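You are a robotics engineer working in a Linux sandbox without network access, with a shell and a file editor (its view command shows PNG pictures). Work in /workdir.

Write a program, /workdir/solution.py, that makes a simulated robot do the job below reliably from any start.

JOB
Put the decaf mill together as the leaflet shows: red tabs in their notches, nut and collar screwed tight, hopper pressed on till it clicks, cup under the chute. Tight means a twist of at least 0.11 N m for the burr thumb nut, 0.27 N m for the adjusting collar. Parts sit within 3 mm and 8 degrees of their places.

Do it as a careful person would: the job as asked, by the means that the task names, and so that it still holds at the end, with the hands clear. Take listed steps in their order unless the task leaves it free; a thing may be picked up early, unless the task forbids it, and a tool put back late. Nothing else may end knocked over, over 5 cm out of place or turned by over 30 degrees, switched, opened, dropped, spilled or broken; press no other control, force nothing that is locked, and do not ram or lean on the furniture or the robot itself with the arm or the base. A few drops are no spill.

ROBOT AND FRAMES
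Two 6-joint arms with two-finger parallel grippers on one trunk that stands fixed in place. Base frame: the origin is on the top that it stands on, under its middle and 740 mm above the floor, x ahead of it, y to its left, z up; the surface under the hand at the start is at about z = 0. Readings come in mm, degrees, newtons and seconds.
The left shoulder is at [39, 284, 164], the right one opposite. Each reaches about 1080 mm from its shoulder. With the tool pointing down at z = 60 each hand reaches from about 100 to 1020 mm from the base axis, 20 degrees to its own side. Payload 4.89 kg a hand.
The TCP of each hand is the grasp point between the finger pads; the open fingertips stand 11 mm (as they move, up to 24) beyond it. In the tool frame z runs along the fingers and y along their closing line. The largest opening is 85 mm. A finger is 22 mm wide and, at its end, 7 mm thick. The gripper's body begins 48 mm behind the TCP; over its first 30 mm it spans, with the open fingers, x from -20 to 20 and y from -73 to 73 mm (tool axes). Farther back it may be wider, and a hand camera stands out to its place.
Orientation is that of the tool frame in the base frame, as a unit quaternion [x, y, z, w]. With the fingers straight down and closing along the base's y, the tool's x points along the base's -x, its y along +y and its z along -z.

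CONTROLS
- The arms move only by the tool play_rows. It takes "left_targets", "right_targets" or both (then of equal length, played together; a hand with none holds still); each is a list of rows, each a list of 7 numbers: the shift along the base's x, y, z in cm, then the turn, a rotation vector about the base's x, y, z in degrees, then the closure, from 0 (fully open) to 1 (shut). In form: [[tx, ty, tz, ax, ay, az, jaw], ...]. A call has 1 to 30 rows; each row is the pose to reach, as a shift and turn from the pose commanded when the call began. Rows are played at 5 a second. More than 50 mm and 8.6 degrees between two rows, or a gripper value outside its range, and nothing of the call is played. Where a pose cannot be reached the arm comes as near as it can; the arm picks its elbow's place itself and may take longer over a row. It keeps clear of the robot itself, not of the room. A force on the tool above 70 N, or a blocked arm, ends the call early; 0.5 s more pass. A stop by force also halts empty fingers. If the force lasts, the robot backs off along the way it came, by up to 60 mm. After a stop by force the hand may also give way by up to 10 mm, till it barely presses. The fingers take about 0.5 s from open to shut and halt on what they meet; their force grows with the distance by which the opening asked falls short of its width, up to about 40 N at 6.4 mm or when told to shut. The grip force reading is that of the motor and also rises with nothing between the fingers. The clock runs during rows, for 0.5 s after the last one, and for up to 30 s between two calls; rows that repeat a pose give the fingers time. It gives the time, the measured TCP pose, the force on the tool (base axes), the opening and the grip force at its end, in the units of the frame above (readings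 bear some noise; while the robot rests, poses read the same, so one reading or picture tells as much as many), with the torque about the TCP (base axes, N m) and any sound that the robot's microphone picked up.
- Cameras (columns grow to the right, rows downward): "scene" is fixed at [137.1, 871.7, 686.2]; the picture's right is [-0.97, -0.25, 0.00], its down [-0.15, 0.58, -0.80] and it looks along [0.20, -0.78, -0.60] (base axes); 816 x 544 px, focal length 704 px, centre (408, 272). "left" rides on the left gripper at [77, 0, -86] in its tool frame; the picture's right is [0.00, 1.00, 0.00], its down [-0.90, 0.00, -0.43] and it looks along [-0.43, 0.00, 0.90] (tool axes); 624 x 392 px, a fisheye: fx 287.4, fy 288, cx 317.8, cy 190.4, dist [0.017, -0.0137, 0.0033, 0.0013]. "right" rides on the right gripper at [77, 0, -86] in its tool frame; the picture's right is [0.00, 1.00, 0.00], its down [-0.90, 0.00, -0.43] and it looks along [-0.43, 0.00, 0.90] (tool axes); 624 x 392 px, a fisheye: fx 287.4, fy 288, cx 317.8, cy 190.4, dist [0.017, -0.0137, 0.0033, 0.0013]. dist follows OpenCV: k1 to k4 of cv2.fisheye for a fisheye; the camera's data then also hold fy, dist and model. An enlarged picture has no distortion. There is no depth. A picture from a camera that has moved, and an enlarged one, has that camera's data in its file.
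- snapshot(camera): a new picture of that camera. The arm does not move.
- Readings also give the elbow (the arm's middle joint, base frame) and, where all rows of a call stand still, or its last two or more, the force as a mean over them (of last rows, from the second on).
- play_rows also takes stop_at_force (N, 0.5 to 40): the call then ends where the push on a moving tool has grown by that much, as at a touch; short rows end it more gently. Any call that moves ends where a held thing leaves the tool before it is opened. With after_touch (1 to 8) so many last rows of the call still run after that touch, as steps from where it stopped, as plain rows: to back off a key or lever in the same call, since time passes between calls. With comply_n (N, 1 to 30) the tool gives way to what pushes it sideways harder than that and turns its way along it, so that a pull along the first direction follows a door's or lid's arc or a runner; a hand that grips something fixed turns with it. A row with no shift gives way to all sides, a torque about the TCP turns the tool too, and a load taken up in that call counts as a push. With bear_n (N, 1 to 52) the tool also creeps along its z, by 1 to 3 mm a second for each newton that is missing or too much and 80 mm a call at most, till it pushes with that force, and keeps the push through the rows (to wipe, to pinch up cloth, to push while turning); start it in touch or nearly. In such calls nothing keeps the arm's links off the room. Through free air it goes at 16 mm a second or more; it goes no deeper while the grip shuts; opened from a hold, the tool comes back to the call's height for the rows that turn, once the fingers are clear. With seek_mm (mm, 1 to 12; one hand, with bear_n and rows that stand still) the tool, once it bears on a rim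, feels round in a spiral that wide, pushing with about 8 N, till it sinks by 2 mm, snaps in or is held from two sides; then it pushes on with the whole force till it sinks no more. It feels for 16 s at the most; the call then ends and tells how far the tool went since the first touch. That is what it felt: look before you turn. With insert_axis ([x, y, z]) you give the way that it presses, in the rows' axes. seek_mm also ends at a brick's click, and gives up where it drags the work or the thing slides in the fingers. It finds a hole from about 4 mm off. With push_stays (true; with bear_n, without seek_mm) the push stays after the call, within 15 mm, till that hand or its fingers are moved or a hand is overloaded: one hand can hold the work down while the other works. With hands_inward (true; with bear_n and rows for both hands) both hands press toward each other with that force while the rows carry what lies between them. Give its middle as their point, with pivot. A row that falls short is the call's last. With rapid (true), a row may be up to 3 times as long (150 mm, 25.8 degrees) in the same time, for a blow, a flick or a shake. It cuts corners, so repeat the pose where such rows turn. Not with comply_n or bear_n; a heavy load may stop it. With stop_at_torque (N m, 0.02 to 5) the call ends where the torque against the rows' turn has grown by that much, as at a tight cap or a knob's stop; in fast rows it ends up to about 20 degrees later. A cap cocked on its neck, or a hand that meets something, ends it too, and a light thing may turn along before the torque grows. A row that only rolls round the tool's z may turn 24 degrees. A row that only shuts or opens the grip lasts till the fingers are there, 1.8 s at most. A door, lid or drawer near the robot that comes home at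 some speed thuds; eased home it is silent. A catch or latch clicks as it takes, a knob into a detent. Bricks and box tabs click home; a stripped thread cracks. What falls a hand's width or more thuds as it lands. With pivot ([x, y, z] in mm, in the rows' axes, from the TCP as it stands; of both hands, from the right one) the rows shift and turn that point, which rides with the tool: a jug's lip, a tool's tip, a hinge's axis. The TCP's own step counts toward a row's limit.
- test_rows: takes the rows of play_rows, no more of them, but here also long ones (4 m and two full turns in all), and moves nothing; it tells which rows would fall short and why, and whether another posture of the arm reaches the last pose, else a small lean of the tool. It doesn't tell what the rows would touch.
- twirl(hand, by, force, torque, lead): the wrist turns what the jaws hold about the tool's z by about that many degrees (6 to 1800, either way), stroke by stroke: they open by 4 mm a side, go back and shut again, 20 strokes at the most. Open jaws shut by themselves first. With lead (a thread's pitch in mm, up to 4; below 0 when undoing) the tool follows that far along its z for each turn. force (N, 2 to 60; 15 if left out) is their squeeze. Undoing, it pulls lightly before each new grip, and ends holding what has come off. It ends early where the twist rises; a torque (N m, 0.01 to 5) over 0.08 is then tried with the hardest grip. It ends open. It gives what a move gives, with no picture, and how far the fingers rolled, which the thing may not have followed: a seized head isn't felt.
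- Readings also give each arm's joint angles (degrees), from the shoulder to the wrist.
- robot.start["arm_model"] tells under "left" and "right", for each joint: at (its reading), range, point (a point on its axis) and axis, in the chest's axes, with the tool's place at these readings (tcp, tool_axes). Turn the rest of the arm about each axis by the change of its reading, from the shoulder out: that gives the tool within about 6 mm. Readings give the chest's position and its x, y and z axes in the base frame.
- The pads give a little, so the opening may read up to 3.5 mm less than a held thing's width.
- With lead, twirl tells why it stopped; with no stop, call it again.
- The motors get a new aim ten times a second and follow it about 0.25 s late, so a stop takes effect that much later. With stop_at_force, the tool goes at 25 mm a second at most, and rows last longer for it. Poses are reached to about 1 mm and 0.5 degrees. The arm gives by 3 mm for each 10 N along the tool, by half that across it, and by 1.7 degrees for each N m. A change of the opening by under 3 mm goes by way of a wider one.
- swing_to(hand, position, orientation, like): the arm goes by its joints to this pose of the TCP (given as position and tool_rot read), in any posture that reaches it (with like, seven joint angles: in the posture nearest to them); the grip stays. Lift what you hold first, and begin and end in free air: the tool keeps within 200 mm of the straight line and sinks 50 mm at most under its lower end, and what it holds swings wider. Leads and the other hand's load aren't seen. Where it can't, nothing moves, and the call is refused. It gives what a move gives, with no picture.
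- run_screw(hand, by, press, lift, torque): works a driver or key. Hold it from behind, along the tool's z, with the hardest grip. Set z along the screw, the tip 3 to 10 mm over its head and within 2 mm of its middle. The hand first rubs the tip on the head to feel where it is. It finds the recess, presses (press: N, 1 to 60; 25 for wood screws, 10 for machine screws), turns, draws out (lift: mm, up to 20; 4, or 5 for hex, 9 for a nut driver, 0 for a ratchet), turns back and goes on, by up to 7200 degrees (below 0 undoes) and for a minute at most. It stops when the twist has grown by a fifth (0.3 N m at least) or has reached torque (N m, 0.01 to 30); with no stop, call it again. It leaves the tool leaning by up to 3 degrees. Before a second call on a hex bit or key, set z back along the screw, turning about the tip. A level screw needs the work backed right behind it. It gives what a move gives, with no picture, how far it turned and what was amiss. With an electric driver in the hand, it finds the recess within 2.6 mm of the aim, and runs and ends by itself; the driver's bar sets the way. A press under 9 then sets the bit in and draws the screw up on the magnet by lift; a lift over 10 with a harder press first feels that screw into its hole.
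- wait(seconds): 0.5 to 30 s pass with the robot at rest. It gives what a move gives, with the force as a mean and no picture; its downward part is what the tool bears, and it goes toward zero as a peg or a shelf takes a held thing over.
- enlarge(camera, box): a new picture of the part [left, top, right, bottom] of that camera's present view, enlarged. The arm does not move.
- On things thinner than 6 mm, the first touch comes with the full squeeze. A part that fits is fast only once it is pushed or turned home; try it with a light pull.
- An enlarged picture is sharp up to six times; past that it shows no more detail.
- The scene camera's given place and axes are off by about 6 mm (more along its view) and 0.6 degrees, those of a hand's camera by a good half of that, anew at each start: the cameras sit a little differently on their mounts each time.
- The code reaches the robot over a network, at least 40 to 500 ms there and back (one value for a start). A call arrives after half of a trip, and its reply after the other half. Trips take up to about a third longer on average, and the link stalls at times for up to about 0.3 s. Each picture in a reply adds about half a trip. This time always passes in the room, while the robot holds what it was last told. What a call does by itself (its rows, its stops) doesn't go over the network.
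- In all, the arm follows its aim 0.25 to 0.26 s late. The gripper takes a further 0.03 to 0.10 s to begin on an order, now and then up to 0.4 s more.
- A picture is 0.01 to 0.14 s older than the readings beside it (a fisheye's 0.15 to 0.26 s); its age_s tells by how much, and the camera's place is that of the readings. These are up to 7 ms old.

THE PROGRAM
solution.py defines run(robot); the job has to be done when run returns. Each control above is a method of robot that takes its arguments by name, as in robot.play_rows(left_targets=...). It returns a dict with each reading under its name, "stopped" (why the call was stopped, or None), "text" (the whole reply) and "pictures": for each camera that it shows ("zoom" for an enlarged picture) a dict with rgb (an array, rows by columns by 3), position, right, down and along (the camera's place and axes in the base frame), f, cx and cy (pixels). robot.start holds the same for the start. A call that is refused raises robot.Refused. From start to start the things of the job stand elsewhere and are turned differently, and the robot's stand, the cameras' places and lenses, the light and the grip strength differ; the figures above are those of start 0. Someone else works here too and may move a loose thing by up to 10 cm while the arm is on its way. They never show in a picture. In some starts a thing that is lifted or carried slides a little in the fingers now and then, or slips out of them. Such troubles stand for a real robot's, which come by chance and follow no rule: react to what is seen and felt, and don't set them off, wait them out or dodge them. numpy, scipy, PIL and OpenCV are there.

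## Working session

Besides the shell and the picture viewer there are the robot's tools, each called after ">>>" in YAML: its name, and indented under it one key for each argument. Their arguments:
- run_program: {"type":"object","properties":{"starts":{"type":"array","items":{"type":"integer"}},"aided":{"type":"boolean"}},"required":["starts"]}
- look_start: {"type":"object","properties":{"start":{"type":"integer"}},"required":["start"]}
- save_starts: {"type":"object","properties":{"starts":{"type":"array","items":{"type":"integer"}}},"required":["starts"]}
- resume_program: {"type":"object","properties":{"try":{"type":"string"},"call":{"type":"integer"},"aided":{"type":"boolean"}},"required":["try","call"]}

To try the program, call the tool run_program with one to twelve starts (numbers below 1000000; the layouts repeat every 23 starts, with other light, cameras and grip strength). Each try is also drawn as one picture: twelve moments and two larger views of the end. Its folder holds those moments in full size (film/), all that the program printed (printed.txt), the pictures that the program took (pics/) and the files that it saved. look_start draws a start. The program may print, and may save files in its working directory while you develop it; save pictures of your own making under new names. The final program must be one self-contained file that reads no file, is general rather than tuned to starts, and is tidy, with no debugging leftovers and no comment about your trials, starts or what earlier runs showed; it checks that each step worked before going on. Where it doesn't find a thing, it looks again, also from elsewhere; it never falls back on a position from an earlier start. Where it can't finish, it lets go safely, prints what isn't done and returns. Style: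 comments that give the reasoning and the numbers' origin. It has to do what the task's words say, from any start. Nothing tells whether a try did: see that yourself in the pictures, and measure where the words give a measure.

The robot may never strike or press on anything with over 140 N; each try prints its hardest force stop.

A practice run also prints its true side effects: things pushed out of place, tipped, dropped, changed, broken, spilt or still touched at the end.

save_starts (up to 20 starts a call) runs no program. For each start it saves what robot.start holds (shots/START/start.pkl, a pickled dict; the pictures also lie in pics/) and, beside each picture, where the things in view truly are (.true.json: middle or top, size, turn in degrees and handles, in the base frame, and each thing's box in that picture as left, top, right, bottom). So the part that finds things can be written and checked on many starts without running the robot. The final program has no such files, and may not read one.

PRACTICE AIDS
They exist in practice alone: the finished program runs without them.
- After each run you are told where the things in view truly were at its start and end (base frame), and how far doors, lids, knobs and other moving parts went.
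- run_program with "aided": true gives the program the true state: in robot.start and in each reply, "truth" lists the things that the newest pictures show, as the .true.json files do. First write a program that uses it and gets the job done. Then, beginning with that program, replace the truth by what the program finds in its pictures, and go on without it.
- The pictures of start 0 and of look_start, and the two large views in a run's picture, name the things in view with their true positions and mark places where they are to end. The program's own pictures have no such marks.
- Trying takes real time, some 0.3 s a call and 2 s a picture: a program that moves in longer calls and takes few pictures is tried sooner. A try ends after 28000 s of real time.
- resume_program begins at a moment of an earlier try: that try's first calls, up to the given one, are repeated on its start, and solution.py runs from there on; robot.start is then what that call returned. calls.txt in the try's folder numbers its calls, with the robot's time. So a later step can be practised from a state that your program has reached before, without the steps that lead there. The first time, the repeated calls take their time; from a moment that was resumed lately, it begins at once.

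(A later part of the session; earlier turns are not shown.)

```bash
cd /workdir && cat src/3_vision.py src/3b_search.py src/4_kinematics.py
```

```text
# ---------------------------------------------------------------------------------------------
# Seeing: the edges of a shape are laid over enlarged pictures and moved till they match.
# ---------------------------------------------------------------------------------------------

def camera_pose(data):
    axes = np.column_stack([data["right"], data["down"], data["along"]])
    return Pose(data["position"], Rotation.from_matrix(axes).as_matrix())


class Picture:
    """An enlarged picture of a hand camera: a plain pinhole view."""

    def __init__(self, data, hand, mounts, tool, gap):
        self.hand, self.mounts, self.tool, self.gap = hand, mounts, tool, gap
        self.stated = camera_pose(data)
        self.f = data["f"]
        self.centre = np.array([data["cx"], data["cy"]]) - 0.5  # array indices count pixel middles
        self.rgb = np.asarray(data["rgb"])[..., :3]
        self.size = np.array(self.rgb.shape[1::-1])
        self.open = np.ones(self.rgb.shape[:2], np.uint8)  # 0 where known things block the view
        self._slopes, self.fields = (None, None), {}

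    def blank(self, points):
        """Leave out of searches the part of the picture that these points span."""
        pixels, depth = self.project(points)
        if np.any(depth > 20):
            cv2.fillConvexPoly(self.open, cv2.convexHull(np.clip(pixels[depth > 20], -9000, 9000).astype(np.int32)), 0)
            self.fields = {}

    @property
    def eye(self):
        return self.stated @ self.mounts[self.hand]

    def project(self, points):
        """Pixels and depths of points of the base frame."""
        q = self.eye.inverse()(points)
        depth = np.maximum(q[..., 2], 1.0)
        return self.centre + self.f * q[..., :2] / depth[..., None], depth

    def shows(self, points, margin=4):
        pixels, depth = self.project(points)
        inside = (depth > 30) & np.all((pixels > margin) & (pixels < self.size - margin), axis=-1)
        local = self.tool.inverse()
        return inside & ~hidden_by(finger_boxes(self.gap), local(points), local(self.eye.p))

    def colours(self, points):
        return sample(self.rgb, self.project(points)[0]).astype(float)

    def slopes(self, sigma):
        """Gradients (x and y of each colour), scaled so that a clean edge reads as its step.

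        They are of the logarithm, so that edges count alike on black and on white parts and in
        any light; the 25 added keeps the grain of the darkest pixels from counting."""
        soft = cv2.GaussianBlur(np.log(self.rgb.astype(np.float32) + 25), (0, 0), sigma)
        return [cv2.Sobel(soft, -1, 1 - k, k, scale=np.hypot(sigma, 1.0) * np.sqrt(2 * np.pi) / 8) for k in (0, 1)]

    def contrast(self, pixels, normals, blur):
        """How strong an edge runs square to `normals` at `pixels`; slanting ones count less."""
        sigma = 2 ** (round(2 * np.log2(max(blur, 1.0))) / 2)
        if self._slopes[0] != sigma:  # they are large: keep one set, as integers
            self._slopes = sigma, [(4096 * slope).astype(np.int16) for slope in self.slopes(sigma)]
        gx, gy = (sample(slope, pixels) / np.float32(4096) for slope in self._slopes[1])
        nx, ny = (normals[..., k, None].astype(np.float32) for k in (0, 1))
        across = np.sqrt(np.mean((gx * nx + gy * ny) ** 2, axis=-1))
        along = np.sqrt(np.mean((gy * nx - gx * ny) ** 2, axis=-1))
        return np.maximum(across - 0.7 * along, 0)


def sample(image, pixels):
    flat = np.asarray(pixels, np.float32).reshape(-1, 2)
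    rows = np.resize(flat, (-(-len(flat) // 512) or 1, 512, 2))  # remap wants a 2-D map
    values = cv2.remap(image, rows, None, cv2.INTER_LINEAR, borderMode=cv2.BORDER_REPLICATE)
    return values.reshape(-1, *image.shape[2:])[:len(flat)].reshape(np.shape(pixels)[:-1] + image.shape[2:])


def hidden_by(boxes, points, eye):
    """Which points have one of the boxes (low corner, high corner) between them and the eye."""
    hidden = np.zeros(np.shape(points)[:-1], bool)
    rays = eye - points
    rays = np.where(np.abs(rays) < 1e-6, 1e-6, rays)
    for low, high in boxes:
        a, b = (low - points) / rays, (high - points) / rays
        enter, leave = np.minimum(a, b).max(axis=-1), np.maximum(a, b).min(axis=-1)
        hidden |= (leave > np.maximum(enter, 0)) & (enter < 1)
    return hidden


def visible_edges(picture, shape, pose, covers=()):
    """The shape's edge points that the picture shows: places, pixel normals, edge numbers."""
    eye = picture.eye.p
    points, tangents, numbers = shape.edges(pose.inverse()(eye))
    points, tangents = pose(points), tangents @ pose.R.T
    keep = picture.shows(points)
    for cover, place in covers:
        keep &= ~cover.hides(place.inverse()(points), place.inverse()(eye))
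    points, tangents = points[keep], tangents[keep]
    along = unit(picture.project(points + 0.1 * tangents)[0] - picture.project(points)[0])
    return points, along[:, ::-1] * [1, -1], numbers[keep]


FAINT = 0.06  # an edge of this contrast (6 % in brightness) counts half


class Match:
    """For each visible edge point of a shape, the three best picture edges within `reach` mm."""

    def __init__(self, picture, shape, pose, reach, covers=()):
        self.picture, self.sure = picture, False
        points, self.normals, self.numbers = visible_edges(picture, shape, pose, covers)
        self.local = pose.inverse()(points)
        self.pixels, depth = picture.project(points)
        self.grain = float(np.mean(depth)) / picture.f if len(depth) else 1.0  # mm a pixel
        span = max(reach / self.grain, 2.5)
        steps = np.linspace(-span, span, 21)
        across = self.normals[:, None]
        strength = np.zeros((0, len(steps)))
        if len(points):
            strength = picture.contrast(self.pixels[:, None] + steps[:, None] * across, across, span / 7)
        before, here, after = strength[:, :-2], strength[:, 1:-1], strength[:, 2:]
        peaks = np.where((here > before) & (here >= after), here, 0)
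        between = 0.5 * (after - before) / np.maximum(2 * here - before - after, 1e-6)
        places = steps[1:-1] + np.clip(between, -1, 1) * (steps[1] - steps[0])
        best = np.argsort(-peaks, axis=1)[:, :3]
        peaks = np.take_along_axis(peaks, best, 1)
        self.offsets = np.take_along_axis(places, best, 1)
        self.trust = peaks ** 2 / (peaks ** 2 + FAINT ** 2) * np.sqrt(peaks / (peaks[:, :1] + 1e-6))

    def misfit(self, pose, slack):
        """Each point's way (mm) to its likeliest edge, the weight of that, and how it moves."""
        points = pose(self.local)
        pixels, depth = self.picture.project(points)
        moved = np.sum((pixels - self.pixels) * self.normals, axis=1)
        gaps = (self.offsets - moved[:, None]) * self.grain
        width = np.inf if self.sure else max(slack, 0.8 * self.grain)
        weights = self.trust * np.exp(-0.5 * (gaps / width) ** 2)
        rows, best = np.arange(len(gaps)), weights.argmax(axis=1)
        outward = np.sum((pixels - self.picture.centre) * self.normals, axis=1) / self.picture.f
        slope = np.column_stack([self.normals, -outward]) @ self.picture.eye.R.T
        slope *= (self.grain * self.picture.f / depth)[:, None]
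        return gaps[rows, best], weights[rows, best], points, slope

    def settled(self, pose):
        """Keep only the edges that `pose` matches, and hold to them however the pose changes."""
        gaps, weights, points, _ = self.misfit(pose, 0.2)
        self.pixels, self.sure = self.picture.project(points)[0], True
        self.offsets, self.trust = gaps[:, None] / self.grain, weights[:, None]
        return self


class Fit:
    """A fitted pose, and the share of the shape's edges that the pictures bear out."""

    def __init__(self, pose, matches):
        self.pose, self.matches = pose, matches
        shares = np.concatenate([m.misfit(pose, 0.25)[1] for m in matches])
        self.support = float(shares.sum() / (len(shares) + 5))
        self.merit = float(np.sum(shares - 0.2))  # to rank poses by: 0.2 is what chance gives


def improve(matches, pose, prior, spread, slack, with_mount=False):
    """One Gauss-Newton step. `spread` is how far the pose may be off `prior` beforehand: mm along
    its own x, y, z, then degrees about them. With `with_mount` the camera's mount is fitted too;
    the task says that it is off by some 3 mm, more along the view, and 0.35 degrees."""
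    mounts, hand = matches[0].picture.mounts, matches[0].picture.hand
    stiffness = 1 / np.array([*spread, 2.5, 2.5, 6, 0.35, 0.35, 0.35], float) ** 2
    off = [(pose.p - prior.p) @ pose.R, turn_of(prior.R.T @ pose.R), mounts[hand].p, turn_of(mounts[hand].R)]
    normal, pull = np.diag(stiffness), -stiffness * np.concatenate(off)
    for match in matches:
        gaps, weights, points, slope = match.misfit(pose, slack)
        rows = np.hstack([sign * way @ frame.R for frame, sign in ((pose, 1), (match.picture.eye, -with_mount))
                          for way in (slope, np.radians(np.cross(points - frame.p, slope)))])
        # Neighbouring points err alike: a picture is worth about 60 independent ones.
        weights = weights * min(1, 60 / max(len(gaps), 1)) / max(slack, match.grain) ** 2
        normal += rows.T @ (rows * weights[:, None])
        pull += rows.T @ (gaps * weights)
    step = np.linalg.solve(normal, pull)
    if with_mount:
        mounts[hand] = mounts[hand] @ Pose(step[6:9], turn(step[9:]))
    return pose @ Pose(step[:3], turn(step[3:6]))


def fit(pictures, shape, pose, spread, reaches=(2.4, 1.2, 0.6), covers=(), prior=None):
    """Robust least squares from `pose`, searching ever nearer to the edges."""
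    prior = prior or pose
    for reach in reaches:
        matches = [Match(p, shape, pose, reach, covers) for p in pictures]
        for slack in reach * np.array([0.6, 0.5, 0.4, 0.3, 0.3]):
            pose = improve(matches, pose, prior, spread, slack)
    return Fit(pose, matches)


NO_EDGE = np.array([128, 128, 0], np.float32)  # fields are kept as bytes: 127 times the value, plus this


def edge_field(picture, blur):
    """Edge directions as doubled-angle vectors of length 0 to 1, spread over `blur` pixels, and
    a third layer that is 0 where the view is blocked. Clutter cancels out in such a field."""
    level = int(round(2 * np.log2(max(blur, 1.5))))
    if 0 not in picture.fields:
        gx, gy = picture.slopes(1.4)
        strength = np.mean(gx * gx + gy * gy, axis=-1, keepdims=True) + FAINT ** 2
        sharp = np.dstack([np.mean(gx * gx - gy * gy, axis=-1), np.mean(2 * gx * gy, axis=-1)]) / strength
        picture.fields[0] = sharp.astype(np.float16)
    if level not in picture.fields:
        sigma, open_ = 2 ** (level / 2), picture.open[..., None].astype(np.float32)
        field = cv2.GaussianBlur(picture.fields[0] * open_, (0, 0), sigma) * np.float32(np.hypot(1, sigma / 1.5))
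        field /= np.sqrt(0.5 + np.sum(field ** 2, axis=-1, keepdims=True))
        picture.fields[level] = np.round(127 * np.dstack([field * open_, open_]) + NO_EDGE).astype(np.uint8)
    return picture.fields[level]


def scan(pictures, shape, R, places, slack):
    """How well (-1 to 1) the pictures bear out the shape, turned by R, at each of many places."""
    total, seen = np.zeros((2, len(places)))
    tiles = (places[:, :2] - places[:, :2].min(axis=0)) // 170 @ [1, 100]
    for picture in pictures:
        eye = picture.eye
        pixels, depths = picture.project(places + R[:, 2] * shape.height / 2)
        spare = 0.7 * shape.span * picture.f / depths[:, None]
        in_view = np.all((pixels > -spare) & (pixels < picture.size + spare), axis=1) & (depths > 60)
        for tile in np.unique(tiles[in_view]):  # within a tile the shape looks much the same
            here = np.flatnonzero(in_view & (tiles == tile))
            pose = eye.inverse() @ Pose(places[here].mean(axis=0), R)  # in the camera's frame
            points, tangents, _ = shape.edges(pose.inverse().p, 72)
            if len(points) < 8:
                continue
            points, tangents = pose(points), tangents @ pose.R.T
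            tx, ty = unit(tangents[:, :2] * points[:, 2:] - points[:, :2] * tangents[:, 2:]).T
            shifts = (eye.inverse()(places[here]) - pose.p).astype(np.float32)
            x, y, z = (shifts[:, k, None] + points[:, k].astype(np.float32) for k in range(3))
            scale, centre = np.float32(picture.f) / np.maximum(z, 30), picture.centre.astype(np.float32)
            field = edge_field(picture, slack * picture.f / np.median(depths[in_view]))
            read = cv2.remap(field, x * scale + centre[0], y * scale + centre[1], cv2.INTER_LINEAR,
                             borderValue=NO_EDGE.tolist())
            weights = np.zeros((len(points), 3, 2), np.float32)
            weights[:, 0, 0], weights[:, 1, 0], weights[:, 2, 1] = ty * ty - tx * tx, -2 * tx * ty, 1
            sums = read.reshape(len(here), -1).astype(np.float32) @ weights.reshape(-1, 2) - NO_EDGE @ weights.sum(axis=0)
            sums /= 127 * len(points)
            total[here] += sums[:, 0]
            seen[here] += sums[:, 1]
    return total / (seen + 0.4)  # what is hardly in view cannot score high


def grid(middle, reach, step):
    """Places on a level grid, up to `reach` (one number, or one for x and one for y) from the middle."""
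    xs, ys = (step * np.arange(-(r // step), r // step + 1) for r in np.broadcast_to(reach, 2))
    return np.array([(x, y, 0) for x in xs for y in ys], float) + middle


def directions(tilts, apart):
    """Unit vectors at these angles from the vertical, some `apart` degrees from each other."""
    return [axis for tilt in np.radians(tilts)
            for axis in circle(np.sin(tilt), np.cos(tilt), max(round(360 * np.sin(tilt) / apart), 1))]


def spun(yaws):
    return [Pose(R=turn(yaw * Z)) for yaw in yaws]


def best_places(pictures, shape, stances, places, slack, count=1, apart=20, bonus=None):
    """Scores and poses of the best matches of a shape, put in each stance (a pose) at each place.

    They are `apart` in mm, a right angle between the axes counting as 40 mm; `bonus` adds to a score."""
    scores, poses = [], []
    for stance in stances:
        edges = scan(pictures, shape, stance.R, places + stance.p, slack)
        top = np.argsort(-edges)[:len(places) // 30 + 5]
        scores.append(edges[top] + (bonus(stance.R, places[top] + stance.p) if bonus else 0))
        poses += [(stance, place) for place in places[top]]
    scores, found = np.concatenate(scores), []
    marks = np.array([(*place[:2], *(28 * stance.axis)) for stance, place in poses])
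    while len(found) < count and scores.max() > -1:
        k = scores.argmax()
        found.append((float(scores[k]), poses[k][0].shifted(poses[k][1])))
        scores[np.linalg.norm(marks - marks[k], axis=1) < apart] = -1
    return found


def pin_down(pictures, shape, pose, covers):
    """From a match that is some 2 mm and 7 degrees off to a close fit."""
    middle = pose(Z * shape.height / 2)
    stances = [pose.turned(pose.R @ swing(Z, axis) @ pose.R.T, middle) for axis in directions((0, 3.5, 7), 3.6)]
    cube = np.vstack([grid(z * Z, 2.1, 1) for z in (-1.5, 0, 1.5)])
    return fit(pictures, shape, best_places(pictures, shape, stances, cube, 0.65)[0][1], [2, 2, 2, 5, 5, 0.01],
               covers=covers)


def tone(rgb):
    """Lightness and warmth (red against blue), as logarithms: a camera's cast only shifts them."""
    logs = np.log(np.asarray(rgb, np.float32) + 25)
    return np.stack([logs.mean(axis=-1), logs[..., 0] - logs[..., 2]], axis=-1)

# ---------------------------------------------------------------------------------------------
# The arms' geometry. The robot keeps clear of itself but not of the room, so paths are checked
# here. Lengths are those of robot.start["arm_model"]; the right arm mirrors the left one.
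# Joints: base, shoulder, elbow, three of the wrist.
# ---------------------------------------------------------------------------------------------

BASE = np.array([60.0, 420.0, 164.0])
UPPER_ARM, FOREARM, WRIST, HAND = 425.0, 392.0, 100.0, 242.0
UPPER_ARM_SIDE, FOREARM_SIDE, WRIST_SIDE = 138.0, 7.0, 134.0  # offsets from the base axis
MIRROR = {"left": np.array([1.0, 1, 1]), "right": np.array([1.0, -1, 1])}
# The joints' ranges less 5 degrees; the middle wrist joint also keeps off its singular 0.
LOWEST = np.array([-165.0, -90, 12, -61, 18, -170])
HIGHEST = np.array([165.0, 107, 159, 268, 162, 170])


def links(joints):
    """For rows of joint angles of a left arm: its sideways axis, joint centres and tool frames."""
    q = np.radians(np.atleast_2d(joints)).T[:, :, None]
    ahead = np.cos(q[0]) * X - np.sin(q[0]) * Y
    side = np.sin(q[0]) * X + np.cos(q[0]) * Y

    def leaning(a):
        return np.sin(a) * ahead + np.cos(a) * Z

    elbow = BASE + UPPER_ARM * leaning(q[1])
    wrist = elbow + FOREARM * leaning(q[1] + q[2])
    pitch = q[1] + q[2] - q[3] + np.pi / 2
    neck = leaning(pitch)
    palm = wrist - WRIST_SIDE * side + WRIST * neck
    z = np.sin(q[4]) * leaning(pitch + np.pi / 2) - np.cos(q[4]) * side
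    x = -np.cos(q[5]) * neck + np.sin(q[5]) * np.cross(z, neck)
    return side, elbow, wrist, palm, palm + HAND * z, np.stack([x, np.cross(z, x), z], axis=-1)


def tool_at(hand, joints):
    place, axes = (part[0] for part in links(joints)[-2:])
    flip = MIRROR[hand]
    return Pose(place * flip, flip[:, None] * axes * flip)


def joints_for(hand, tool):
    """Joint angles for a tool pose, in the posture that the arms start in; None if out of reach."""
    flip = MIRROR[hand]
    x, _, z = (flip[:, None] * tool.R * flip).T
    palm = tool.p * flip - HAND * z - BASE
    out = np.hypot(palm[0], palm[1])
    if out < WRIST_SIDE + 5:
        return None
    pan = np.arctan2(palm[1], palm[0]) + np.arcsin(WRIST_SIDE / out)
    ahead, side = np.array([np.cos(pan), np.sin(pan), 0]), np.array([-np.sin(pan), np.cos(pan), 0])
    neck = unit(np.cross(z, side))
    r, h = (palm - WRIST * neck) @ ahead, (palm - WRIST * neck) @ Z
    cosine = (r * r + h * h - UPPER_ARM ** 2 - FOREARM ** 2) / (2 * UPPER_ARM * FOREARM)
    if abs(cosine) > 1:
        return None
    bend = np.arccos(cosine)
    lean = np.arctan2(r, h) - np.arctan2(FOREARM * np.sin(bend), UPPER_ARM + FOREARM * cosine)
    pitch = np.arctan2(neck @ ahead, neck @ Z)
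    q = np.degrees([-pan, lean, bend, lean + bend - pitch + np.pi / 2, np.arccos(np.clip(-z @ side, -1, 1)),
                    np.arctan2(x @ np.cross(z, neck), -x @ neck)])
    q[0], q[3] = wrap(q[0]), wrap(q[3] - 104) + 104
    return q if np.all((q >= LOWEST) & (q <= HIGHEST)) else None


def hand_balls(gap):
    """Balls (x, y, z, radius) in the tool frame that fill the gripper and its camera."""
    tip, inner = tip_reach(gap), gap / 2
    balls = [(0, 0, -140, 41), (0, 0, -112, 40), (78, 0, -92, 23), (50, 0, -108, 14), (-36, 0, -100, 22),
             (0, 0, -68, 21)]
    for s in (-1, 1):
        balls += [(x, s * (inner + 3.5), tip - z, 3.6) for x in (-7.5, 0, 7.5) for z in (3.5, 10, 18)]
        balls += [(x, s * (inner + 7), tip - z, 7.2) for x in (-4, 4) for z in (13, 24, 34)]
        balls += [(x, s * (inner + 8), tip - 46, 11) for x in (-9, 9)]
        balls += [(0, s * (inner + 19), tip - 50, 13), (0, s * (47 + gap / 8), tip - 72, 15),
                  (0, s * (52 + gap / 12), -84, 15), (0, s * 22, -72, 22)]
    return np.array(balls, float)


def part_balls(name, pose):
    """Two rings of balls that fill a part."""
    shape = PARTS[name].shape
    size = min(shape.radius, shape.height / 2, 12)
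    centres = np.vstack([circle(shape.radius - size, z, 10) for z in (size, shape.height - size)])
    return np.column_stack([pose(centres), np.full(len(centres), 1.3 * size)])


def arm_balls(hand, joints, carried):
    """Balls that fill the arm: centres (rows of joints, balls, 3), radii, and each one's link.

    Links: 0 shoulder, 1 upper arm, 2 elbow and forearm, 3 wrist, 4 what the tool frame carries."""
    side, elbow, wrist, palm, tcp, axes = links(joints)
    base, z = BASE + 0 * side, axes[:, :, 2]
    neck = wrist - WRIST_SIDE * side
    rods = ((0, base - 120 * Z, base + 10 * Z, 64, 4),
            (0, base - 40 * side, base - 150 * side, 63, 4),
            (1, base - UPPER_ARM_SIDE * side, elbow - UPPER_ARM_SIDE * side, 56, 10),
            (2, elbow - 150 * side, elbow - 10 * side, 63, 4),
            (2, elbow - FOREARM_SIDE * side, wrist - FOREARM_SIDE * side, 45, 10),
            (3, wrist + 12 * side, neck, 44, 4),
            (3, neck - 0.2 * (palm - neck), palm, 44, 4),
            (3, palm - 20 * z, palm + 70 * z, 43, 3))
    centres = [a[:, None] + (b - a)[:, None] * np.linspace(0, 1, n)[:, None] for _, a, b, _, n in rods]
    centres.append(tcp[:, None] + np.einsum("nij,bj->nbi", axes, carried[:, :3] * MIRROR[hand]))
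    radii = np.concatenate([[r] * n for *_, r, n in rods] + [carried[:, 3]])
    link = np.concatenate([[k] * n for k, *_, n in rods] + [[4] * len(carried)])
    return np.concatenate(centres, axis=1) * MIRROR[hand], radii, link


class Block:
    """An obstacle: a box between two corners, or with `round` the cylinder that fits in it."""

    def __init__(self, pose, low, high, round=False):
        self.local = (pose @ Pose(np.add(low, high) / 2)).inverse()
        self.half, self.round = np.subtract(high, low) / 2, round

    def distance(self, points):
        q = np.abs(self.local(points))
        if self.round:
            q = np.stack([np.hypot(q[..., 0], q[..., 1]), q[..., 2]], axis=-1)
        q = q - self.half[-q.shape[-1]:]
        return np.linalg.norm(np.maximum(q, 0), axis=-1) + np.minimum(q.max(axis=-1), 0)


# The camera mast on the trunk: foot, bracket, leaning pole and head.
MAST = [Block(Pose(), (-52, -52, 0), (52, 52, 95), round=True),
        Block(Pose(), (-105, -29, 85), (70, 29, 116)),
        Block(Pose((5, 0, 110), turn(-12.5 * Y)), (-22, -22, 0), (22, 22, 720), round=True),
        Block(Pose(), (-200, -70, 780), (-60, 70, 950))]
FEET = [Block(Pose((60, side * 420, 0)), (-76, -76, 0), (76, 76, 40), round=True) for side in (-1, 1)]
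```

```bash
cd /workdir && cat src/5_rig.py
```

```text
class Rig:
    """The robot's controls, in poses of the base frame, with paths kept clear of the room."""

    ROOMY = 14  # mm kept from everything on the way; long moves end up to 3 mm off
    SHY = 18  # and so much more from the big links, or the robot's own guard stops the arm short

    def __init__(self, robot):
        self.robot, self.now = robot, robot.start
        self.jaw = {hand: float(np.clip(1 - self.gap(hand) / 85, 0, 1)) for hand in HANDS}
        self.held = dict.fromkeys(HANDS)  # a part's name and its pose in the tool frame
        self.room = {}  # name: list of Blocks
        self.floor = 0.0  # the wrist and hand stay above this height
        self.mounts = {hand: Pose() for hand in HANDS}  # true camera, seen from the stated one
        self.lens = {hand: robot.start["pictures"][hand] for hand in HANDS}
        self.camera = {hand: self.tool(hand).inverse() @ camera_pose(self.lens[hand]) for hand in HANDS}
        self.random = np.random.default_rng(0)
        self.at_rest = True
        self.latched = False  # by ear: the hopper snaps as its catch takes, and pops as it lets go

    # --- readings

    def tool(self, hand):
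        return Pose(self.now[hand + "_position"], Rotation.from_quat(self.now[hand + "_tool_rot"]).as_matrix())

    def joints(self, hand):
        return np.delete(np.array(self.now[hand + "_joint angles"], float), 2)  # the third is a dummy

    def gap(self, hand):
        return float(self.now[hand + "_finger_gap"])

    def force(self, hand):
        return np.array(self.now[hand + "_force"], float)

    def call(self, control, **arguments):
        """Work a control; gives the reason for a stop, or None."""
        try:
            self.now = getattr(self.robot, control)(**arguments)
        except self.robot.Refused as refusal:
            raise Trouble(f"{control} was refused: {refusal}") from refusal
        self.at_rest = control == "wait"
        for sound in re.findall("snap|pop", str(self.now.get("heard"))):
            self.latched = sound == "snap"
        if "left the tool" in (self.now["stopped"] or ""):
            raise Trouble("it slipped out of the fingers")
        return self.now["stopped"]

    # --- pictures

    def aiming(self, hand, point, R, distance, up=0.0, right=0.0):
        """The tool pose that has `point` on the camera's axis, or so many degrees off it."""
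        return Pose(point - R @ self.camera[hand](distance * (turn(up * X + right * Y) @ Z)), R)

    def rest(self):
        """A picture is 0.2 s older than its readings, and after a move the arm still settles."""
        if not self.at_rest:
            self.call("wait", seconds=0.5)

    def enlarge(self, hand, box):
        self.rest()
        box = np.clip(np.round(box), 0, [624, 392, 624, 392]).astype(int).tolist()
        data = self.robot.enlarge(camera=hand, box=box)["pictures"]["zoom"]
        # The camera's place and the TCP's are read with biases of their own, up to a millimetre
        # apart, so all goes by the TCP's. The camera's axes, though, come with more digits.
        tool = Pose(self.tool(hand).p, camera_pose(data).R @ self.camera[hand].R.T)
        return Picture({**data, "position": tool(self.camera[hand].p)}, hand, self.mounts, tool, self.gap(hand))

    def photo(self, hand, point, radius):
        """An enlarged picture of the ball of this radius round a point."""
        q = (self.tool(hand) @ self.camera[hand] @ self.mounts[hand]).inverse()(point)
        lens = self.lens[hand]
        off_axis = np.arctan2(np.hypot(q[0], q[1]), q[2])  # the fisheye is equidistant to 1 %
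        middle = np.array([lens["cx"], lens["cy"]]) + lens["f"] * off_axis * unit(q[:2])
        half = np.clip(lens["f"] * np.arctan(radius / norm(q)), 48, 150)  # 48: no more detail below
        middle = np.clip(middle, half, np.array([624, 392]) - half)
        return self.enlarge(hand, np.concatenate([middle - half, middle + half]))

    # --- moves

    def rows(self, hand, start, poses):
        return {hand + "_targets": [[*((pose.p - start.p) / 10).tolist(), *turn_of(pose.R @ start.R.T).tolist(), self.jaw[hand]]
                                    for pose in poses]}

    def allows(self, hand, poses):
        """Whether the robot's own guard would let the tool through these poses."""
        return "every row is in reach" in self.robot.test_rows(**self.rows(hand, self.tool(hand), poses))["text"]

    def play(self, hand, poses, **options):
        """Run through tool poses; gives the reason for a stop, or None."""
        poses = [self.tool(hand), *poses]
        for first in range(1, len(poses), 30):
            if self.call("play_rows", **self.rows(hand, poses[first - 1], poses[first:first + 30]), **options):
                break
        return self.now["stopped"]

    def line(self, hand, goal, step=20.0, degrees=6.0, **options):
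        """Go straight to a pose, `step` mm or `degrees` a row (rows are 0.2 s)."""
        start = self.tool(hand)
        count = int(np.ceil(max(norm(goal.p - start.p) / step, norm(turn_of(goal.R @ start.R.T)) / degrees, 1)))
        return self.play(hand, [start.toward(goal, k / count) for k in range(1, count + 1)], **options)

    def glide(self, hand, goal, step=20.0, **options):
        """A line through what should be free air."""
        stopped = self.line(hand, goal, step, **options)
        if stopped or norm(self.tool(hand).p - goal.p) > 6:
            raise Trouble(f"the {hand} hand was held up on its way ({stopped or 'out of reach'})")

    def settle(self, hand, goal):
        """Each move ends up to a millimetre off, so correct by the readings, ever more gently."""
        for attempt in range(5):
            tool = self.tool(hand)
            off = (goal.p - tool.p) @ goal.R
            if norm(off * [1, 1, 0.5]) < 0.55 + 0.15 * attempt and norm(turn_of(goal.R @ tool.R.T)) < 0.6:
                return
            self.glide(hand, tool.toward(goal, 0.5 if attempt else 0.9), step=4)

    def grip(self, hand, opening):
        self.jaw[hand] = float(np.clip(1 - opening / 85, 0, 1))
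        self.play(hand, [self.tool(hand)])

    def bear(self, hand, force, poses, **options):
        """Bear straight down through these poses, and then take the load off again."""
        self.play(hand, poses, bear_n=force, insert_axis=[0, 0, -1], **options)
        # The arm has given way: by 3 mm for 10 N along the tool, and by half that across it.
        tool = self.tool(hand)
        self.play(hand, [tool.shifted(tool.R @ (self.force(hand) @ tool.R * [0.15, 0.15, 0.3]))])

    def open_wide(self, hand):
        if self.gap(hand) < 80 and not self.held[hand]:
            self.rise(hand)
            self.grip(hand, 85)

    # --- paths

    def fence(self, ahead):
        """Keep the arms short of a wall ahead, and on the right within 250 mm of the arm's base."""
        self.room["walls"] = [Block(Pose(), (ahead, -3000, -100), (3000, 3000, 3000)),
                              Block(Pose(), (-3000, -3000, -100), (3000, -670, 3000))]

    def carried(self, hand):
        """Balls, in the tool frame, that fill the hand and what it holds."""
        balls = hand_balls(self.gap(hand))
        return np.vstack([balls, part_balls(*self.held[hand])]) if self.held[hand] else balls

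    def clearance(self, hand, joints, carried=None, ignore=(), partner=True, floor=None):
        """For rows of joint angles, the least distance (mm) to the room, the robot and itself."""
        carried = self.carried(hand) if carried is None else carried
        centres, radii, link = arm_balls(hand, joints, carried)
        least = self._apart(centres, radii, link >= 3, centres, radii + self.SHY, link <= 1)
        least = np.minimum(least, self._apart(centres, radii, link == 4, centres, radii, link == 2))
        balls, size, of = arm_balls(other(hand), self.joints(other(hand)), self.carried(other(hand)))
        counted = (of >= 0) if partner else np.arange(len(of)) < 4  # its first four cannot make way
        least = np.minimum(least, self._apart(centres, radii + self.SHY / 2 * (link <= 2), link >= 0,
                                              balls, size + self.SHY * (of <= 2), counted))
        floor = self.floor if floor is None else floor
        floors = np.where(radii > 8, max(floor, BOARD_BOX[1][2]), floor)  # only the fingertips go lower than a board
        least = np.minimum(least, (centres[:, :, 2] - radii - floors)[:, link > 1].min(axis=1))
        moving, size = centres[:, link > 0], radii[link > 0]
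        for block in MAST + FEET + [b for name, blocks in self.room.items() if name not in ignore for b in blocks]:
            least = np.minimum(least, (block.distance(moving) - size).min(axis=1))
        # Rows can only steer the arm while its wrist is well ahead of the base's axis.
        side, _, _, palm = links(joints)[:4]
        return np.minimum(least, np.sum((palm - BASE) * np.cross(side, Z), axis=1) - 70)

    @staticmethod
    def _apart(a, size_a, of_a, b, size_b, of_b):
        a, b = a[:, of_a], b[:, of_b]
        squares = (a * a).sum(-1)[:, :, None] + (b * b).sum(-1)[:, None] - 2 * a @ b.transpose(0, 2, 1)
        return (np.sqrt(np.maximum(squares, 0)) - size_a[of_a][:, None] - size_b[of_b]).min(axis=(1, 2))

    def rate(self, hand, tools, **conditions):
        """The clearance of each tool pose; far below zero for those out of reach."""
        found = [joints_for(hand, tool) for tool in tools]
        reached = [k for k, q in enumerate(found) if q is not None]
        least = np.full(len(tools), -999.0)
        for first in range(0, len(reached), 200):
            batch = reached[first:first + 200]
            least[batch] = self.clearance(hand, np.array([found[k] for k in batch]), **conditions)
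        return least

    def effort(self, hand, tools):
        """How far the joints have to turn, in all, to each of these reachable poses."""
        return np.abs([joints_for(hand, tool) for tool in tools] - self.joints(hand)) @ [1, 1, 1, 0.5, 0.5, 0.4]

    def find_path(self, hand, goal):
        """Joint waypoints to `goal`: direct, else over the top, else by two growing trees."""
        start = self.joints(hand)
        near_ends = np.minimum(self.clearance(hand, np.array([start, goal])), self.ROOMY) - 1

        def free(a, b):
            way = np.linspace(a, b, int(np.abs(b - a) @ [1, 1, 0.8, 0.4, 0.4, 0.15] / 1.2) + 2)
            # Near an end that is itself tight, ask for no more room than that end has.
            needed = [room + 0.7 * np.abs(way - end)[:, :5].max(axis=1) for room, end in zip(near_ends, (start, goal))]
            return bool(np.all(self.clearance(hand, way) >= np.minimum(np.minimum(*needed), self.ROOMY - 1)))

        def raised(joints, height):
            tool = tool_at(hand, joints)
            high = joints_for(hand, tool.shifted(Z * max(height - tool.p[2], 0)))
            return joints if high is None else high

        def shortened(path):
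            short = [path[0]]
            while len(path) > 1:
                path = path[next(k for k in range(len(path) - 1, 0, -1) if k == 1 or free(path[0], path[k])):]
                short.append(path[0])
            return short

        for height in (0, 150, 240, 330, 420):
            path = [start, raised(start, height), raised(goal, height), goal]
            if all(free(a, b) for a, b in zip(path, path[1:])):
                return shortened(path)
        trees = [[[start]], [[goal]]]  # each entry is a whole path from its root
        low = np.maximum(np.minimum(start, goal) - [50, 50, 50, 70, 25, 40], LOWEST)
        high = np.minimum(np.maximum(start, goal) + [50, 30, 30, 50, 25, 40], HIGHEST)
        for k in range(700):
            target = self.random.uniform(low, high)
            branch = min(trees[k % 2], key=lambda path: norm(path[-1] - target))
            target = branch[-1] + (target - branch[-1]) * min(1, self.random.uniform(10, 60) / norm(target - branch[-1]))
            if free(branch[-1], target):
                trees[k % 2].append(branch + [target])
                facing = min(trees[1 - k % 2], key=lambda path: norm(path[-1] - target))
                if free(facing[-1], target):
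                    path = branch + [target] + facing[::-1]
                    return shortened(path[::-1] if k % 2 else path)
        raise NoWay(f"no clear path for the {hand} arm")

    def follow(self, hand, path, speed):
        """Play joint waypoints as rows of at most `speed` mm, easing in and out of each leg."""
        poses, true_start = [], self.tool(hand)
        for a, b in zip(path, path[1:]):
            fine = [tool_at(hand, q) for q in np.linspace(a, b, 25)]
            effort = np.cumsum([0] + [max(norm(v.p - u.p) / speed, norm(turn_of(v.R @ u.R.T)) / 7.5,
                                          np.abs(b - a)[:4].max() / 24 / 7.0, 1e-6) for u, v in zip(fine, fine[1:])])
            count = int(np.ceil(effort[-1])) + 1
            strides = np.array([0.5] + [1] * (count - 2) + [0.5])
            shares = np.interp(np.cumsum(strides) / strides.sum() * effort[-1], effort, np.linspace(0, 1, 25))
            poses += [tool_at(hand, a + share * (b - a)) for share in shares]
        slip = true_start.p - tool_at(hand, path[0]).p  # the joints read to 0.1 degree only
        stopped = self.play(hand, [pose.shifted(slip) for pose in poses])
        if stopped or norm(self.tool(hand).p - poses[-1].p) > 12:
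            raise Trouble(f"the {hand} arm did not get where it was sent ({stopped})")

    def make_way(self, hand, tools):
        """Park the other arm, by the smallest move, where it leaves these tool poses free."""
        idle = other(hand)
        wanted = [q for q in (joints_for(hand, tool) for tool in tools) if q is not None]
        centres, radii, _ = arm_balls(hand, np.array(wanted), self.carried(hand))
        centres, radii = centres.reshape(1, -1, 3), np.tile(radii, len(wanted))

        def room_left(joints):
            balls, size, link = arm_balls(idle, joints, self.carried(idle))
            return self._apart(balls, size, link >= 0, centres, radii, radii > 0)

        present = self.joints(idle)
        enough = min(65, 0.9 * min(np.hypot(*(centres[0] - BASE * MIRROR[idle])[:, :2].T) - radii - 64))
        if room_left(present)[0] >= enough:
            return
        # Postures with the tool pointing down: an easy one, a drawn-in one and two upright ones.
        parks = np.array([(pan, lean, bend, lean + bend, 90, np.clip(present[5], -90, 90))
                          for pan in range(-150, 151, 15) for lean, bend in ((-15, 95), (-35, 105), (-25, 60), (-5, 25))],
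                         float)
        parks = parks[self.clearance(idle, parks) > 30]
        left = np.array([room_left(park)[0] for park in parks])
        cost = np.abs(parks - present) @ [1, 0.5, 0.5, 0, 0, 0] + 20 * np.maximum(enough - left, 0)
        for park in parks[np.argsort(cost)[:3]]:
            try:
                return self.follow(idle, self.find_path(idle, park), 42)
            except NoWay:
                continue
        raise NoWay(f"the {idle} arm cannot get out of the way")

    def lifted(self, hand, tool):
        """The pose straight above, at which all that the hand carries is at travelling height."""
        balls = self.carried(hand)
        return tool.shifted(Z * max(self.floor + self.ROOMY + 1 - np.min(tool(balls[:, :3])[:, 2] - balls[:, 3]), 0))

    def rise(self, hand):
        above = self.lifted(hand, self.tool(hand))
        if above.p[2] > self.tool(hand).p[2] + 4:
            self.glide(hand, above)

    def withdraw(self, hand):
        """Draw the arm in, high up on its own side."""
        self.rise(hand)
        self.follow(hand, self.find_path(hand, np.array([0.0, -25, 100, 75, 90, 0])), 30)

    def travel(self, hand, goal, then=()):
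        """Go to a tool pose by a clear path; `then` are poses that are to be free afterwards.

        Below travelling height the hand goes only straight up, or feels its way straight down."""
        above = self.lifted(hand, goal)
        joints = joints_for(hand, above)
        if joints is None:
            raise Trouble(f"a pose is out of the {hand} arm's reach")
        self.rise(hand)
        for crowded in (False, True):
            try:
                self.make_way(hand, [above, goal, *then])
                path = self.find_path(hand, joints)
                break
            except NoWay:
                if crowded:
                    raise
                self.withdraw(hand)  # with the arms close together, each may block the other
        self.follow(hand, path, 30 if self.held[hand] else 42)
        if above.p[2] > goal.p[2] + 1:
            self.glide(hand, goal, stop_at_force=6)
```

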